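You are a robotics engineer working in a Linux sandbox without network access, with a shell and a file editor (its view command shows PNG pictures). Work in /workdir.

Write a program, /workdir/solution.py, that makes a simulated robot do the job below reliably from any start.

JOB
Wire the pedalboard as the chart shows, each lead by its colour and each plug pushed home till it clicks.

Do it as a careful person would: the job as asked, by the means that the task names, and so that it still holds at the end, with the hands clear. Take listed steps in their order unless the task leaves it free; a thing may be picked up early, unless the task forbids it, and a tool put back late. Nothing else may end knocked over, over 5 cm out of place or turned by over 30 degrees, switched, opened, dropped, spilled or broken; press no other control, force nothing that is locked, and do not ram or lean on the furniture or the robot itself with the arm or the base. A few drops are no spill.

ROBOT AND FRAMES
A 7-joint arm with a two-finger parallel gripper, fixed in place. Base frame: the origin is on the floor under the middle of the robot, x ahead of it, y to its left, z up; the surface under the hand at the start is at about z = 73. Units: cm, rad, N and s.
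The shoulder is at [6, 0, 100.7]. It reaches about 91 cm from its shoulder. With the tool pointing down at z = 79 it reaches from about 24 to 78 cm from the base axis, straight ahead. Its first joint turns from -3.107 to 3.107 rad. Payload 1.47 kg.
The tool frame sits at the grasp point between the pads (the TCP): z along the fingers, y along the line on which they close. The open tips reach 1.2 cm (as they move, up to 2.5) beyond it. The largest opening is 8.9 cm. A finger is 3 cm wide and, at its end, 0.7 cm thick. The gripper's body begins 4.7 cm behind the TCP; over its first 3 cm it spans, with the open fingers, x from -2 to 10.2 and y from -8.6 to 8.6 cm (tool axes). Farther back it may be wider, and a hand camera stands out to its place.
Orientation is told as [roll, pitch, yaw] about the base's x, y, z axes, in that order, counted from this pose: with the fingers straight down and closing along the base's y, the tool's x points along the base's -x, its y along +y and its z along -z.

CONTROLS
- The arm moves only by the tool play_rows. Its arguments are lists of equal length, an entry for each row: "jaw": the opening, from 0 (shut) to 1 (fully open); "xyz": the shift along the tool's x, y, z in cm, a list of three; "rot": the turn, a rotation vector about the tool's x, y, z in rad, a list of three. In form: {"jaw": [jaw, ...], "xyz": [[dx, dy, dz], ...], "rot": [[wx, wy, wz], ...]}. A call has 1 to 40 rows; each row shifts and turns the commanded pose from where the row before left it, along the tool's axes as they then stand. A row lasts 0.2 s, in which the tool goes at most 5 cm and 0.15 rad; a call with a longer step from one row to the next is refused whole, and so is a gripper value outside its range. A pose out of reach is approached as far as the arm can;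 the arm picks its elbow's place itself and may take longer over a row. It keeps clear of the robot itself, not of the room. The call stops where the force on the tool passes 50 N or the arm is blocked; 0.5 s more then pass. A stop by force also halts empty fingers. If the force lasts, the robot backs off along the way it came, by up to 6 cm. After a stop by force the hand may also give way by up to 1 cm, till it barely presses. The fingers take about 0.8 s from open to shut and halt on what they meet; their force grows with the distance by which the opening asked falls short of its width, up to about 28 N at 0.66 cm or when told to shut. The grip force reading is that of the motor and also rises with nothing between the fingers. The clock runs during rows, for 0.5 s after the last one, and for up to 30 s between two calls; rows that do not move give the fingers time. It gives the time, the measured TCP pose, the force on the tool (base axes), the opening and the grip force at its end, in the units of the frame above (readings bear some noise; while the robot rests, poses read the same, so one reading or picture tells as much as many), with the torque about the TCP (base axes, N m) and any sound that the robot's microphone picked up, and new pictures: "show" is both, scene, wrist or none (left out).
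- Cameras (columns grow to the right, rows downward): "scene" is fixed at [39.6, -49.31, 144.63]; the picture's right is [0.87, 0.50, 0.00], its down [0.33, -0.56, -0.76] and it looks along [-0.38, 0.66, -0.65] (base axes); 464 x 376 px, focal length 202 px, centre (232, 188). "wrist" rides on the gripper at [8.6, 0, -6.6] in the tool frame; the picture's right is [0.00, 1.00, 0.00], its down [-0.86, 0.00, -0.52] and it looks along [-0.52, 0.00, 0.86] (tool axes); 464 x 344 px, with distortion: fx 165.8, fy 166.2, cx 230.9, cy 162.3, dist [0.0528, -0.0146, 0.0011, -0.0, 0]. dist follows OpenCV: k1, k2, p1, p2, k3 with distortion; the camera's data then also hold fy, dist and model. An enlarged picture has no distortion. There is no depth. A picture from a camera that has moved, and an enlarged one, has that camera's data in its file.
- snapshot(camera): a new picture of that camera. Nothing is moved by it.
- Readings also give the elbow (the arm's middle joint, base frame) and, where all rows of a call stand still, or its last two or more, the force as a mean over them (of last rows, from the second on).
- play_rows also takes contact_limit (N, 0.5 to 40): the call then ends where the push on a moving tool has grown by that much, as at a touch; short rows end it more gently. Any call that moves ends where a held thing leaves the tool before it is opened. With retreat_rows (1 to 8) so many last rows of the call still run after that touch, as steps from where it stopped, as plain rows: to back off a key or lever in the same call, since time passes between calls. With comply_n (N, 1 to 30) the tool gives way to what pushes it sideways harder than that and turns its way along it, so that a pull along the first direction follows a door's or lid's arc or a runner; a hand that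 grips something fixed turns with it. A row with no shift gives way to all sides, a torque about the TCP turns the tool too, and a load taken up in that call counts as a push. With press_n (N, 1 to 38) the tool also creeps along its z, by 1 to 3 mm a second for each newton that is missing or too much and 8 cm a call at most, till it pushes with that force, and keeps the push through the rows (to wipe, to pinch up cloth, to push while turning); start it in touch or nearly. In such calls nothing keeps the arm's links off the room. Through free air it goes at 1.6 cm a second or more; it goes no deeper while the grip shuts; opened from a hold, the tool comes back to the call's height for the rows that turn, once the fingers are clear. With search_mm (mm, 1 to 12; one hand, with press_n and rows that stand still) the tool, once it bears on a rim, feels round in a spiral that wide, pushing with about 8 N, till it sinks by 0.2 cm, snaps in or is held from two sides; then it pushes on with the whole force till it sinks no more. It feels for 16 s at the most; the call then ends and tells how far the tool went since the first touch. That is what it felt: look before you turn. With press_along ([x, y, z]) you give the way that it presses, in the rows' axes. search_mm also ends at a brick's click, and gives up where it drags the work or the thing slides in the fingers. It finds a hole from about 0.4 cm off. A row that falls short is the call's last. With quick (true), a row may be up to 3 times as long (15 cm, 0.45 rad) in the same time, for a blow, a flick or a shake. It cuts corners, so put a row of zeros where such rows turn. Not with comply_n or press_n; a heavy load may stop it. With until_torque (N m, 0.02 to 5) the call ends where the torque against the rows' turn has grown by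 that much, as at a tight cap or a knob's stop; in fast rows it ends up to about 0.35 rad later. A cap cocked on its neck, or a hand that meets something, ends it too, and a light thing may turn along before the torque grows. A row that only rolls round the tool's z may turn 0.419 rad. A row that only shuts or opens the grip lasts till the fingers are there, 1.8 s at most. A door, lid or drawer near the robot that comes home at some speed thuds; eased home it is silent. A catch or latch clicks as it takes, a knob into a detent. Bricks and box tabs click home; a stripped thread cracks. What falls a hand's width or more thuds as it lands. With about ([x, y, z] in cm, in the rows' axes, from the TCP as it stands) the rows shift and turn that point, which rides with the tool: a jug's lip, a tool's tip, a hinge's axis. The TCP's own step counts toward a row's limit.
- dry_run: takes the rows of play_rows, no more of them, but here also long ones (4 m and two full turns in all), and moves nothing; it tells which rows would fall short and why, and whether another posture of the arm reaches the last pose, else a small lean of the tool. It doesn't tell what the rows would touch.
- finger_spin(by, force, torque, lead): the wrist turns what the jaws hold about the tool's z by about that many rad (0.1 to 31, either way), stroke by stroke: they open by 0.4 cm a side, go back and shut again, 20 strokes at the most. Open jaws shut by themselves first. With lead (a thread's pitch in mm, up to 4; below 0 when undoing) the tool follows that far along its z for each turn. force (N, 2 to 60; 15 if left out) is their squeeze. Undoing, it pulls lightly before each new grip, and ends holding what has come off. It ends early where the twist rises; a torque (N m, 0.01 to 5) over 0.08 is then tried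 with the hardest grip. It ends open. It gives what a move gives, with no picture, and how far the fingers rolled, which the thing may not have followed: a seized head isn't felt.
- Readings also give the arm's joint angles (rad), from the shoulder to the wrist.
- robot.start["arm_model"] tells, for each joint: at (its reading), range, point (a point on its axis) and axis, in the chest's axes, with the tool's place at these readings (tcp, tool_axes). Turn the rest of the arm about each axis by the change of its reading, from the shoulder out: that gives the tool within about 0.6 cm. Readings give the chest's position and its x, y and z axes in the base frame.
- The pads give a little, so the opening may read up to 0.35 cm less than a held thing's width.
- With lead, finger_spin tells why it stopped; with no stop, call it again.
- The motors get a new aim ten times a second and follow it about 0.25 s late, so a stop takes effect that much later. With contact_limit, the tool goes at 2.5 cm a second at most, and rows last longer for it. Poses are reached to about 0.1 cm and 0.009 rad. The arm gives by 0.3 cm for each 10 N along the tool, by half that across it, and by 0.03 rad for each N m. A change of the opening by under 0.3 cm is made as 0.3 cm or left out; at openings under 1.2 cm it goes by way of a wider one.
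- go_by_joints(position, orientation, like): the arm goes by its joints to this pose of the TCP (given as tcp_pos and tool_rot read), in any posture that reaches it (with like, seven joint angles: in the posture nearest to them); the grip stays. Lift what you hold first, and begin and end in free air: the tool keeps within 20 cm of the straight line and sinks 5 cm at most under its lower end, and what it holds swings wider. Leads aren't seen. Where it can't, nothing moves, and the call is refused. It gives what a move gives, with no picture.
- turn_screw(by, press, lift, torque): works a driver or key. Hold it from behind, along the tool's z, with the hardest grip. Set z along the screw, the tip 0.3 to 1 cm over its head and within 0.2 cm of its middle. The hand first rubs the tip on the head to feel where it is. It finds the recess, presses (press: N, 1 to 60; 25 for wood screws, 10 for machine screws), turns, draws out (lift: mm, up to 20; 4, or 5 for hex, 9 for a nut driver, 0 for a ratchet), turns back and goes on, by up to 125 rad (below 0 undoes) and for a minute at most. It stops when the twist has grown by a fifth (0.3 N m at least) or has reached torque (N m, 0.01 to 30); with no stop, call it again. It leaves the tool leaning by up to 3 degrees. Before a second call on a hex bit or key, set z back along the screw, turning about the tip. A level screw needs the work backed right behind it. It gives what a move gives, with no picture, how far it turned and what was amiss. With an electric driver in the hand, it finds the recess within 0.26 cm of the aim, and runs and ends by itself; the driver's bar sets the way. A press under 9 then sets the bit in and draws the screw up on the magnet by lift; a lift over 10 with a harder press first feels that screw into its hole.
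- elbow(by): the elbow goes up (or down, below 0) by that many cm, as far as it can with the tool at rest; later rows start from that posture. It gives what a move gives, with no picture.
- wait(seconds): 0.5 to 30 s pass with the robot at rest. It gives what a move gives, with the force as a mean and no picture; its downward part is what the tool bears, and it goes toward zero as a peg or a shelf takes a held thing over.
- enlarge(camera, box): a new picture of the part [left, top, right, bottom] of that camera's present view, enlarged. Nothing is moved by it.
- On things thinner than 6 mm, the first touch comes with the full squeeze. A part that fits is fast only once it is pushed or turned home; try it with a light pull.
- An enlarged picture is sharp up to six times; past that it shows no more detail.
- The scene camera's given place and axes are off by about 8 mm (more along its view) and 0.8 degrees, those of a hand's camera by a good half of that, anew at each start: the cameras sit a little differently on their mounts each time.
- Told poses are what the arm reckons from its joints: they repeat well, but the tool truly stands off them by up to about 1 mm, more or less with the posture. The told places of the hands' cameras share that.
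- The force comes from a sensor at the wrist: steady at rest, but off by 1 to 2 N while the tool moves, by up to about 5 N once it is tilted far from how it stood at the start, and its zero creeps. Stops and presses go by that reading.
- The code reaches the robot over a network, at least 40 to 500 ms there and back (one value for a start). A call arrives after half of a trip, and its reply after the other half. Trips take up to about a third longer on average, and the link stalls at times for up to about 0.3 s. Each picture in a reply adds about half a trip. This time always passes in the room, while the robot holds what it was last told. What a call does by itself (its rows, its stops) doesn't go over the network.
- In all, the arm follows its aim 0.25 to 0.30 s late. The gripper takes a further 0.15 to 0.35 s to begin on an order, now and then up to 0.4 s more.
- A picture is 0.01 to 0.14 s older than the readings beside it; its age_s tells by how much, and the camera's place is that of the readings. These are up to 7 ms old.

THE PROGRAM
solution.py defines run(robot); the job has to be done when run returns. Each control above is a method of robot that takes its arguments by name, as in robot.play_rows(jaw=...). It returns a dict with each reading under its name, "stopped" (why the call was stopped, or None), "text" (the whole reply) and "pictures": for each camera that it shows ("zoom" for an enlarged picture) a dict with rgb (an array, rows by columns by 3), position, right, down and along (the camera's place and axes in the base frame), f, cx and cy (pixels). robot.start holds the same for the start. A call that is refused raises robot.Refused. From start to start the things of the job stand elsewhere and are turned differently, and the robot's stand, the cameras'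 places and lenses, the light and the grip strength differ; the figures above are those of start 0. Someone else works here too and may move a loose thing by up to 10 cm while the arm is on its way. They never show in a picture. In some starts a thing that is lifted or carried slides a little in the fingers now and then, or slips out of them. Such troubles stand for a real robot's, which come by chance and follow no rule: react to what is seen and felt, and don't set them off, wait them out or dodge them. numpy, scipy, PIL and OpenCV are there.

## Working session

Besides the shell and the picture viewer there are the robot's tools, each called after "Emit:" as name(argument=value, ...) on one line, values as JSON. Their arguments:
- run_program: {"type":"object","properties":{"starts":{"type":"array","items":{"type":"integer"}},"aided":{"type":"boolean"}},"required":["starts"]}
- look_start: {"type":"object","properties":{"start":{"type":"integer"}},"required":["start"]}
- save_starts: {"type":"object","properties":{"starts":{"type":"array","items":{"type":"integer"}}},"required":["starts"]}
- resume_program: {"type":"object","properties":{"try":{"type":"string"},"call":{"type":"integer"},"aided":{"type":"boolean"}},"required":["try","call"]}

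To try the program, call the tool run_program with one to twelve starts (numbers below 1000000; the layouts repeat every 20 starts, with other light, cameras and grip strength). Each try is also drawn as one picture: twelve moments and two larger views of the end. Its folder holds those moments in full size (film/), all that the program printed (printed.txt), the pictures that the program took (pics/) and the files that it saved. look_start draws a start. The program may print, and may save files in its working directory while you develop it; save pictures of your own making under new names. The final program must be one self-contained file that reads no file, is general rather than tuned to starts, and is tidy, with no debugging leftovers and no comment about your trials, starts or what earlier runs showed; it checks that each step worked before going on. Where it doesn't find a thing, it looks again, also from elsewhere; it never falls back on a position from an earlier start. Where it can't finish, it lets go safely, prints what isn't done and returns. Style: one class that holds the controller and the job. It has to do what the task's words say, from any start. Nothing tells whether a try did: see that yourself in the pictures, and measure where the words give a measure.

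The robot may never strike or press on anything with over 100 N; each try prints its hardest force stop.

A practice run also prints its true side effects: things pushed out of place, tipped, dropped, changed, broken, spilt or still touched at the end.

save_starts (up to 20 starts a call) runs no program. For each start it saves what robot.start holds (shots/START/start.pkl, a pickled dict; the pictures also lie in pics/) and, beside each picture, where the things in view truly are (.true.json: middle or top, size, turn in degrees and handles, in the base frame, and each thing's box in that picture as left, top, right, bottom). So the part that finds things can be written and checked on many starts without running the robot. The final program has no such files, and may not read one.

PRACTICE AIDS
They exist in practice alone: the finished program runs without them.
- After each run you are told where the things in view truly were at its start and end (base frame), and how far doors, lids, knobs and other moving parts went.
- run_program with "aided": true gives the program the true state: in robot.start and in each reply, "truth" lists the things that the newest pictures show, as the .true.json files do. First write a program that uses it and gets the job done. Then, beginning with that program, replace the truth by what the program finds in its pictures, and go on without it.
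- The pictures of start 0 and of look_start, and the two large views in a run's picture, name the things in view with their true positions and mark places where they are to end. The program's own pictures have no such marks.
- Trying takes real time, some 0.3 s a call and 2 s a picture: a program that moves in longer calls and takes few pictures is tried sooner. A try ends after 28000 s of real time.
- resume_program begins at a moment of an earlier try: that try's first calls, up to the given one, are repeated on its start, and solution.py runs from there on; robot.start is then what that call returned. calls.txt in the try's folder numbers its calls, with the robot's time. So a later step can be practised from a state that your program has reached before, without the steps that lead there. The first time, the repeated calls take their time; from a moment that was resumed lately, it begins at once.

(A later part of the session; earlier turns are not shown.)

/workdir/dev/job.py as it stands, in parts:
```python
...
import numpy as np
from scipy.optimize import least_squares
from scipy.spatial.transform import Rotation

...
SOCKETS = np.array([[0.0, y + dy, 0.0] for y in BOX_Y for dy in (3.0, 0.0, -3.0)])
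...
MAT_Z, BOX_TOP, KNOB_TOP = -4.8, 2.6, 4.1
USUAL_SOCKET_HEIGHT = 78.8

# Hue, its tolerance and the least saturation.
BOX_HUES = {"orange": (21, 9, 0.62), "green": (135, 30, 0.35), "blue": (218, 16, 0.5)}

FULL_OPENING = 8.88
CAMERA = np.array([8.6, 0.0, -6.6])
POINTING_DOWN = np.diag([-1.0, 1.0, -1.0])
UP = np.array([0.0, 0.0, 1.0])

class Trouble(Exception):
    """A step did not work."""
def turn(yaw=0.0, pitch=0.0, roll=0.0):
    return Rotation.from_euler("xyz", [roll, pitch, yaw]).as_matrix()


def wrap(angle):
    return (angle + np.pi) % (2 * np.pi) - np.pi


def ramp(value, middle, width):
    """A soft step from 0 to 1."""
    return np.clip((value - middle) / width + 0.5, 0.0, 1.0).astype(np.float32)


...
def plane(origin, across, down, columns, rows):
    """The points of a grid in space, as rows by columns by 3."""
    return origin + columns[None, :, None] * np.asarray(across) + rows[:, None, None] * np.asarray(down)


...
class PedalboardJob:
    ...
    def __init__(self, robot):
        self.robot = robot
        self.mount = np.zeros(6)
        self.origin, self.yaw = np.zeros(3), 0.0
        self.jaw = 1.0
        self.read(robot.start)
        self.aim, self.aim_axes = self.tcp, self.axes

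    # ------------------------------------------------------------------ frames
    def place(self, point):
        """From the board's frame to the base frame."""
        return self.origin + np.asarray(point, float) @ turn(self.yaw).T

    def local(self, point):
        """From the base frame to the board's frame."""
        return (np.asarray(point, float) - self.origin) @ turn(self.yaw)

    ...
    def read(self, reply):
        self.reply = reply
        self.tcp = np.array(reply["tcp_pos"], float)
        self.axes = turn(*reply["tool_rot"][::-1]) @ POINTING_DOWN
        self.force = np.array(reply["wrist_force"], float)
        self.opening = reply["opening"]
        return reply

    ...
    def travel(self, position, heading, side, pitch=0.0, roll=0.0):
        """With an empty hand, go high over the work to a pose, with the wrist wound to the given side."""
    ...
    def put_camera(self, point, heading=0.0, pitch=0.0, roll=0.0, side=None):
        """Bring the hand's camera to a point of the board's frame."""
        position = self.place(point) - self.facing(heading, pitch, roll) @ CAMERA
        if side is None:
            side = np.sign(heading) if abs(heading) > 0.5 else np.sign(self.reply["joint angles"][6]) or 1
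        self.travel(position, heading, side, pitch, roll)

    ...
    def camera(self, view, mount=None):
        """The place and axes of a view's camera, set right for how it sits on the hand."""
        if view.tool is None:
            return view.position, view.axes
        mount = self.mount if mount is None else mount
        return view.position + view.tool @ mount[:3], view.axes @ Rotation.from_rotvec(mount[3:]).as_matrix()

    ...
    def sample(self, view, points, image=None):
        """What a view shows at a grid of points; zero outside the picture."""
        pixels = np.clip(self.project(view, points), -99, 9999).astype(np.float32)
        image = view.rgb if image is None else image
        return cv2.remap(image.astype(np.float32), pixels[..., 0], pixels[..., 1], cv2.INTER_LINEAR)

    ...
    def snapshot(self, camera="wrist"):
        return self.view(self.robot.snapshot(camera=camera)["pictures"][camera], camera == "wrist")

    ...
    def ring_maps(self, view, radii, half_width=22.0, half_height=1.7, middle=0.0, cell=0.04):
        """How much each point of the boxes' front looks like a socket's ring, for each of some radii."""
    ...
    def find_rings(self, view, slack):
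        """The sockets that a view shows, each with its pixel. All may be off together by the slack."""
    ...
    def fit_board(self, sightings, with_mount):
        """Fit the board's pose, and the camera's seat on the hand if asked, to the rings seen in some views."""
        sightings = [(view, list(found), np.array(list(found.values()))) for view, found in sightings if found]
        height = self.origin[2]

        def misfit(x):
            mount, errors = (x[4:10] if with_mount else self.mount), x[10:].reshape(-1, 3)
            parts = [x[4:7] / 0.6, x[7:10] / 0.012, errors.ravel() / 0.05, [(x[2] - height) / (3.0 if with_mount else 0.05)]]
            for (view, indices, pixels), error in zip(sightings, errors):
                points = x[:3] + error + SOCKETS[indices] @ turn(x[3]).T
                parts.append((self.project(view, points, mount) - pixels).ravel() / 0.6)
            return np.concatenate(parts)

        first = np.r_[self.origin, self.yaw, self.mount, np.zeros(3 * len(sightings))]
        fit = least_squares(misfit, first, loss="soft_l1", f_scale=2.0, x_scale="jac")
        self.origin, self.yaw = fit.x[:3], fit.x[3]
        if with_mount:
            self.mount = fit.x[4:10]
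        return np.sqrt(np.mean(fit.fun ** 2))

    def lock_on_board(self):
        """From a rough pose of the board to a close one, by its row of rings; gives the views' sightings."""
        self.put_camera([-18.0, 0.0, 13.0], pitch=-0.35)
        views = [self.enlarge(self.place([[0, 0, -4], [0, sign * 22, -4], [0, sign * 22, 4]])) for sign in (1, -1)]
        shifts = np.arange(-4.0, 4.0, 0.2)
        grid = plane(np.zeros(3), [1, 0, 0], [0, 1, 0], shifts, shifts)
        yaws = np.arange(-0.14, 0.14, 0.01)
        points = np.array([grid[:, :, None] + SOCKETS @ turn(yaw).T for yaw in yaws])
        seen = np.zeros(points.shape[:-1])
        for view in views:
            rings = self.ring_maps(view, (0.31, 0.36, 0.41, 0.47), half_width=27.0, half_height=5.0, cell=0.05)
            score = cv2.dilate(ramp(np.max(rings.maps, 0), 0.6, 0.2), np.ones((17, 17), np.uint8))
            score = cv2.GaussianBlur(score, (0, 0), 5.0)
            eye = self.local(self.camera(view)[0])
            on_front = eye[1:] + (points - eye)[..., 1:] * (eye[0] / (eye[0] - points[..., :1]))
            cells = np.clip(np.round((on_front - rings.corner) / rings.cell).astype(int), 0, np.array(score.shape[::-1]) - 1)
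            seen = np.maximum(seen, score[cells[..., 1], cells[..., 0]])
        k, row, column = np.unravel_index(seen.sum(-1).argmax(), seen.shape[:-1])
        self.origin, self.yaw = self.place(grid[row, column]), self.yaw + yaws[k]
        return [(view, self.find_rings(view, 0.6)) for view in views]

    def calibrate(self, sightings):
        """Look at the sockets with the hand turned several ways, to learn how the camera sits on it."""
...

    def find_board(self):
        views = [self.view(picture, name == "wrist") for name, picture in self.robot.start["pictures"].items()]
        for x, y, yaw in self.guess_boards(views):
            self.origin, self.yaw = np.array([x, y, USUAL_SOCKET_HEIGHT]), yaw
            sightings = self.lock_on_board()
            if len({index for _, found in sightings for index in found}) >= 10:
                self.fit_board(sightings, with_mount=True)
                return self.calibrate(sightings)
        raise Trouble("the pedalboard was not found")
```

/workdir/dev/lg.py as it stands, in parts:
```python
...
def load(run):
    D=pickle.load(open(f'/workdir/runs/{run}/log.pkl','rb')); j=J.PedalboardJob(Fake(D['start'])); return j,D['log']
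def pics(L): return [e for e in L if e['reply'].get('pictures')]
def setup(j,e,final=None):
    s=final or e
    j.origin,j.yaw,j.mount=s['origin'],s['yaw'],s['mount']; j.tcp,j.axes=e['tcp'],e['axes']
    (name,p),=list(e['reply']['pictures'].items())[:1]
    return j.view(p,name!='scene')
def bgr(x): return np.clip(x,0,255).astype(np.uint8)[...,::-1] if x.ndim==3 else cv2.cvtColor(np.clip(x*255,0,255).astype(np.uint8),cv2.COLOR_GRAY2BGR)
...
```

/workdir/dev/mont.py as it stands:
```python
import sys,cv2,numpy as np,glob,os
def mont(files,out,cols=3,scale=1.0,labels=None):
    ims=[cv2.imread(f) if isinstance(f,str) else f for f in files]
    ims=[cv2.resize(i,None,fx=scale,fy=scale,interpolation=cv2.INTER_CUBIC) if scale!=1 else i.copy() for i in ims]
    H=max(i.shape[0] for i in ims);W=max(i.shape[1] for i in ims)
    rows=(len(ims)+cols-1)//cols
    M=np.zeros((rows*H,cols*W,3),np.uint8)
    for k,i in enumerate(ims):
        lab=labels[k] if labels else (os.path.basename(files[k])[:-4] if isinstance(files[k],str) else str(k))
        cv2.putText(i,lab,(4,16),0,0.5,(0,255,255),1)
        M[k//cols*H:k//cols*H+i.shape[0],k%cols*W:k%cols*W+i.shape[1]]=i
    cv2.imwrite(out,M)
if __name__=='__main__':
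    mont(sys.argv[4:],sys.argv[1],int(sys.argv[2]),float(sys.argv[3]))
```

View /workdir/dev/a.png

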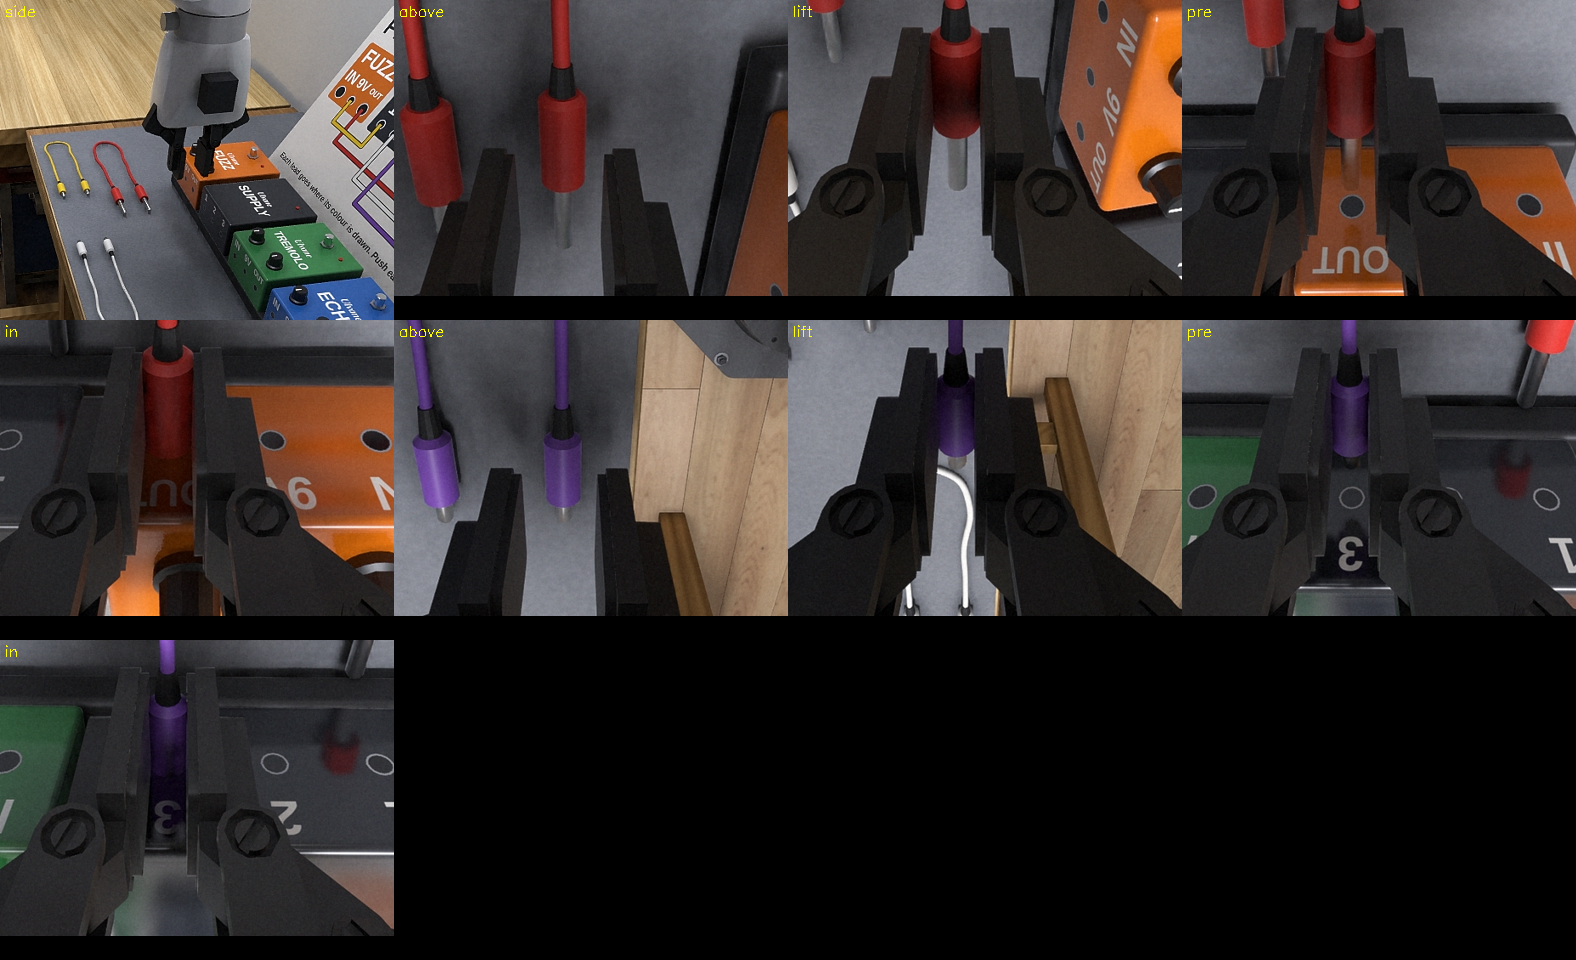

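```bash
cd /workdir/dev; cat > t3.py <<'E'
import json,numpy as np,pickle
from job import *
for s in range(20):
    T=json.load(open(f'/workdir/shots/{s}/pics/000_scene.true.json'))['things']+json.load(open(f'/workdir/shots/{s}/pics/000_wrist.true.json'))['things']
    R=[t['centre'] for t in T if t['name']=='red jack plug'][:2]; B=[t['centre'] for t in T if t['name']=='blue jack plug'][:2]
    r=np.mean(R,0)[:2]; b=np.mean(B,0)[:2]; y=(r-b)/np.linalg.norm(r-b); yaw=np.arctan2(y[1],y[0])-np.pi/2
    o=(r+b)/2+turn(yaw)[:2,:2]@[7.4,0.5]
    az=lambda k:wrap(np.arctan2(*((o+turn(yaw)[:2,:2]@[-2,SOCKETS[k][1]]-[6,0])[::-1]))-yaw)
    print(s,o.round(1),round(np.degrees(yaw)),{k:round(az(k),2) for k in (1,3,2,6,4,7,5,8)})
print(pickle.load(open('/workdir/shots/0/start.pkl','rb'))['arm_model'])
E
python3 t3.py
```

```text
0 [46.9 37.7] 45 {1: np.float64(0.25), 3: np.float64(0.11), 2: np.float64(0.19), 6: np.float64(-0.09), 4: np.float64(0.05), 7: np.float64(-0.14), 5: np.float64(-0.0), 8: np.float64(-0.2)}
1 [35.4 49.5] 45 {1: np.float64(0.51), 3: np.float64(0.4), 2: np.float64(0.47), 6: np.float64(0.22), 4: np.float64(0.35), 7: np.float64(0.17), 5: np.float64(0.3), 8: np.float64(0.11)}
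2 [36.6 41.3] 46 {1: np.float64(0.44), 3: np.float64(0.3), 2: np.float64(0.39), 6: np.float64(0.1), 4: np.float64(0.25), 7: np.float64(0.04), 5: np.float64(0.19), 8: np.float64(-0.02)}
3 [34.3 50.8] 45 {1: np.float64(0.53), 3: np.float64(0.41), 2: np.float64(0.48), 6: np.float64(0.24), 4: np.float64(0.37), 7: np.float64(0.19), 5: np.float64(0.32), 8: np.float64(0.13)}
4 [54.8  9.3] 0 {1: np.float64(0.49), 3: np.float64(0.36), 2: np.float64(0.44), 6: np.float64(0.15), 4: np.float64(0.3), 7: np.float64(0.08), 5: np.float64(0.24), 8: np.float64(0.02)}
5 [36.4 48.7] 45 {1: np.float64(0.49), 3: np.float64(0.38), 2: np.float64(0.45), 6: np.float64(0.2), 4: np.float64(0.33), 7: np.float64(0.14), 5: np.float64(0.28), 8: np.float64(0.09)}
6 [42.4 49.5] 45 {1: np.float64(0.4), 3: np.float64(0.29), 2: np.float64(0.36), 6: np.float64(0.12), 4: np.float64(0.24), 7: np.float64(0.07), 5: np.float64(0.19), 8: np.float64(0.02)}
7 [42.4 56.6] 45 {1: np.float64(0.44), 3: np.float64(0.34), 2: np.float64(0.4), 6: np.float64(0.18), 4: np.float64(0.3), 7: np.float64(0.14), 5: np.float64(0.25), 8: np.float64(0.09)}
8 [55. 10.] 0 {1: np.float64(0.5), 3: np.float64(0.37), 2: np.float64(0.45), 6: np.float64(0.16), 4: np.float64(0.31), 7: np.float64(0.1), 5: np.float64(0.26), 8: np.float64(0.04)}
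9 [38.9 45.9] 45 {1: np.float64(0.44), 3: np.float64(0.32), 2: np.float64(0.39), 6: np.float64(0.13), 4: np.float64(0.26), 7: np.float64(0.07), 5: np.float64(0.21), 8: np.float64(0.02)}
10 [38.9 38.9] 45 {1: np.float64(0.39), 3: np.float64(0.25), 2: np.float64(0.34), 6: np.float64(0.04), 4: np.float64(0.19), 7: np.float64(-0.02), 5: np.float64(0.13), 8: np.float64(-0.08)}
11 [46.  45.9] 45 {1: np.float64(0.33), 3: np.float64(0.21), 2: np.float64(0.28), 6: np.float64(0.03), 4: np.float64(0.16), 7: np.float64(-0.02), 5: np.float64(0.11), 8: np.float64(-0.07)}
12 [42.4 49.5] 45 {1: np.float64(0.4), 3: np.float64(0.29), 2: np.float64(0.36), 6: np.float64(0.12), 4: np.float64(0.24), 7: np.float64(0.07), 5: np.float64(0.19), 8: np.float64(0.02)}
13 [42.4 56.6] 45 {1: np.float64(0.44), 3: np.float64(0.34), 2: np.float64(0.4), 6: np.float64(0.18), 4: np.float64(0.3), 7: np.float64(0.14), 5: np.float64(0.25), 8: np.float64(0.09)}
14 [55. 10.] 0 {1: np.float64(0.5), 3: np.float64(0.37), 2: np.float64(0.45), 6: np.float64(0.16), 4: np.float64(0.31), 7: np.float64(0.1), 5: np.float64(0.26), 8: np.float64(0.04)}
15 [38.9 45.9] 45 {1: np.float64(0.44), 3: np.float64(0.32), 2: np.float64(0.39), 6: np.float64(0.13), 4: np.float64(0.26), 7: np.float64(0.07), 5: np.float64(0.21), 8: np.float64(0.02)}
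16 [38.9 38.9] 45 {1: np.float64(0.39), 3: np.float64(0.25), 2: np.float64(0.34), 6: np.float64(0.04), 4: np.float64(0.19), 7: np.float64(-0.02), 5: np.float64(0.13), 8: np.float64(-0.08)}
17 [46.  45.9] 45 {1: np.float64(0.33), 3: np.float64(0.21), 2: np.float64(0.28), 6: np.float64(0.03), 4: np.float64(0.16), 7: np.float64(-0.02), 5: np.float64(0.11), 8: np.float64(-0.07)}
18 [38.9 38.9] 45 {1: np.float64(0.39), 3: np.float64(0.25), 2: np.float64(0.34), 6: np.float64(0.04), 4: np.float64(0.19), 7: np.float64(-0.02), 5: np.float64(0.13), 8: np.float64(-0.08)}
19 [46.  45.9] 45 {1: np.float64(0.33), 3: np.float64(0.21), 2: np.float64(0.28), 6: np.float64(0.03), 4: np.float64(0.16), 7: np.float64(-0.02), 5: np.float64(0.11), 8: np.float64(-0.07)}
{'at': [1.34862, -0.08081, 0.02478, 1.72159, 0.00227, 1.50203, -1.76837], 'range': [[-3.05433, 3.05433], [-2.02458, 2.05949], [-3.05433, 3.05433], [-0.05236, 3.15905], [-3.05433, 3.05433], [-1.65806, 3.10669], [-3.05433, 3.05433]], 'point': [[6.0, 0.0, 0.0], [6.0, 0.0, 0.0], [5.48, -2.3, 29.2], [6.51, 2.83, 29.63], [13.31, 36.86, 34.96], [13.31, 36.86, 34.96], [14.79, 44.3, 25.25]], 'axis': [[0.0, 0.0, 1.0], [-0.9754, 0.2204, 0.0], [-0.0178, -0.0787, 0.9967], [-0.9806, 0.1963, -0.002], [0.1959, 0.9781, -0.0701], [-0.9805, 0.1964, 0.0003], [-0.0006, -0.0013, -1.0]], 'slides': [False, False, False, False, False, False, False], 'tcp': [14.79, 44.28, 10.27], 'tool_axes': [[-1.0, 0.0001, 0.0006], [0.0001, 1.0, -0.0013], [-0.0006, -0.0013, -1.0]]}
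```

```bash
cd /workdir/dev; python3 - <<'E'
s=open('job.py').read()
s=s.replace('''from scipy.optimize import least_squares
''','''from scipy.optimize import least_squares, minimize
''')
s=s.replace('''USUAL_SOCKET_HEIGHT = 78.8
''','''USUAL_SOCKET_HEIGHT = 78.8
BOARD_CORNERS = np.array([[x, y, z] for x in (0.0, 13.2) for y in (-21.8, 21.8) for z in (MAT_Z, KNOB_TOP)])
CHART_FOOT, CHART_SLOPE = np.array([13.6, 0.0, MAT_Z]), np.array([0.583, 0.0, 0.813])

# The plugs: the pin's length, and the length and radius of the coloured body behind it.
JACK = Record(pin=3.0, length=3.2, radius=0.65)
POWER = Record(pin=0.95, length=2.4, radius=0.55)
BOOT = 0.8
''')
s=s.replace('''"blue": (218, 16, 0.5)}
''','''"blue": (218, 16, 0.5)}
LEAD_HUES = {"red": (0, 14, 0.45), "yellow": (49, 11, 0.5), "blue": (216, 18, 0.4), "purple": (274, 22, 0.3)}
''')
s=s.replace('''FULL_OPENING = 8.88
''','''FULL_OPENING = 8.88
FINGERTIPS = 2.5
GRIP_SETBACK = 1.8
''')
s=s.replace('''        self.jaw = 1.0
''','''        self.jaw = 1.0
        self.gains = np.ones(3)
        self.leads = []
''')
# height error in the lock-on search
old=s[s.index("        shifts = np.arange(-4.0, 4.0, 0.2)"):s.index("        return [(view, self.find_rings(view, 0.6))")]
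new='''        shifts, yaws = np.arange(-4.0, 4.0, 0.25), np.arange(-0.14, 0.14, 0.01)
        grid = np.stack(np.meshgrid(shifts, shifts, np.arange(-2.0, 2.1, 0.4)), -1).reshape(-1, 3)
        points = np.array([grid[:, None] + SOCKETS @ turn(yaw).T for yaw in yaws], np.float32)
        seen = np.zeros(points.shape[:-1], np.float32)
        for view in views:
            rings = self.ring_maps(view, (0.31, 0.36, 0.41, 0.47), half_width=27.0, half_height=5.0, cell=0.05)
            score = cv2.dilate(ramp(np.max(rings.maps, 0), 0.6, 0.2), np.ones((13, 13), np.uint8))
            score = cv2.GaussianBlur(score, (0, 0), 5.0)
            eye = self.local(self.camera(view)[0])
            on_front = eye[1:] + (points - eye)[..., 1:] * (eye[0] / (eye[0] - points[..., :1]))
            cells = np.clip(np.round((on_front - rings.corner) / rings.cell).astype(int), 0, np.array(score.shape[::-1]) - 1)
            seen = np.maximum(seen, score[cells[..., 1], cells[..., 0]])
        k, best = np.unravel_index(seen.sum(-1).argmax(), seen.shape[:-1])
        self.origin, self.yaw = self.place(grid[best]), self.yaw + yaws[k]
'''
s=s.replace(old,new)
s=s.replace('''        height = self.origin[2]
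''','''        height = USUAL_SOCKET_HEIGHT if with_mount else self.origin[2]
''')
old=s[s.index("    def find_board(self):"):]
new='''    def look_round(self):
        """Pictures from high up, of one part of the room after another."""
        start = self.robot.start
        yield [self.view(picture, name == "wrist") for name, picture in start["pictures"].items()]
        for azimuth in (0.8, 0.0, -0.8, 0.8, 1.6):
            self.yaw = azimuth
            self.travel(turn(azimuth) @ [42.0, 0.0, start["tcp_pos"][2]], 0.6, 1)
            yield [self.snapshot(), self.snapshot("scene")]

    def find_board(self):
        for views in self.look_round():
            for _ in range(2):
                if not self.guess_board(views):
                    break
                self.put_camera([-17.0, 0.0, 35.0])
                before, views = self.origin, [self.snapshot()]
                if self.guess_board(views) and np.linalg.norm(self.origin - before) < 6.0:
                    sightings = self.lock_on_board()
                    if len({index for _, found in sightings for index in found}) >= 10 and self.calibrate(sightings):
                        return
        raise Trouble("the pedalboard was not found")

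    # ------------------------------------------------------------------ the chart

    def chart_wiring(self, view):
        """The sockets that the chart joins, by colour; None if it is not made out."""
        cell = 0.1
        grid = plane(CHART_FOOT, [0, -1, 0], CHART_SLOPE, np.arange(-20.5, 20.5, cell), np.arange(6.0, 31.0, cell))
        sheet = self.sample(view, self.place(grid))
        sheet *= 220 / np.percentile(sheet.reshape(-1, 3), 75, axis=0)
        ink = (sheet.min(2) < 150).astype(np.uint8)
        solid = np.zeros_like(ink)
        thick = cv2.morphologyEx(ink, cv2.MORPH_CLOSE, np.ones((3, 3), np.uint8))
        for outline in cv2.findContours(cv2.morphologyEx(thick, cv2.MORPH_OPEN, np.ones((15, 15), np.uint8)),
                                        cv2.RETR_EXTERNAL, cv2.CHAIN_APPROX_SIMPLE)[0]:
            pass
'''
s=s.replace(old,new)
open('job_wip.py','w').write(s)
E
cat > t4.py <<'E'
from lg import *
import glob,os
runs=sorted(os.path.basename(r) for r in glob.glob('/workdir/runs/007_*') if '18' not in r)
ims=[]
for r in runs[:6]:
    j,L=load(r); P=pics(L)
    v=setup(j,[e for e in P if e['note'].get('tag')=='chart'][0])
    g=J.plane(np.array([13.6,0,-4.8]),[0,-1,0],[0.583,0,0.813],np.arange(-22,22,.1),np.arange(0,34,.1))
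    sh=j.sample(v,j.place(g)); sh*=220/np.percentile(sh[60:310,20:420].reshape(-1,3),75,axis=0)
    ims.append(bgr(sh)[::-1].copy())
mont(ims,'a.png',3,1.25,runs)
E
python3 t4.py
```

```text
(no output)
```

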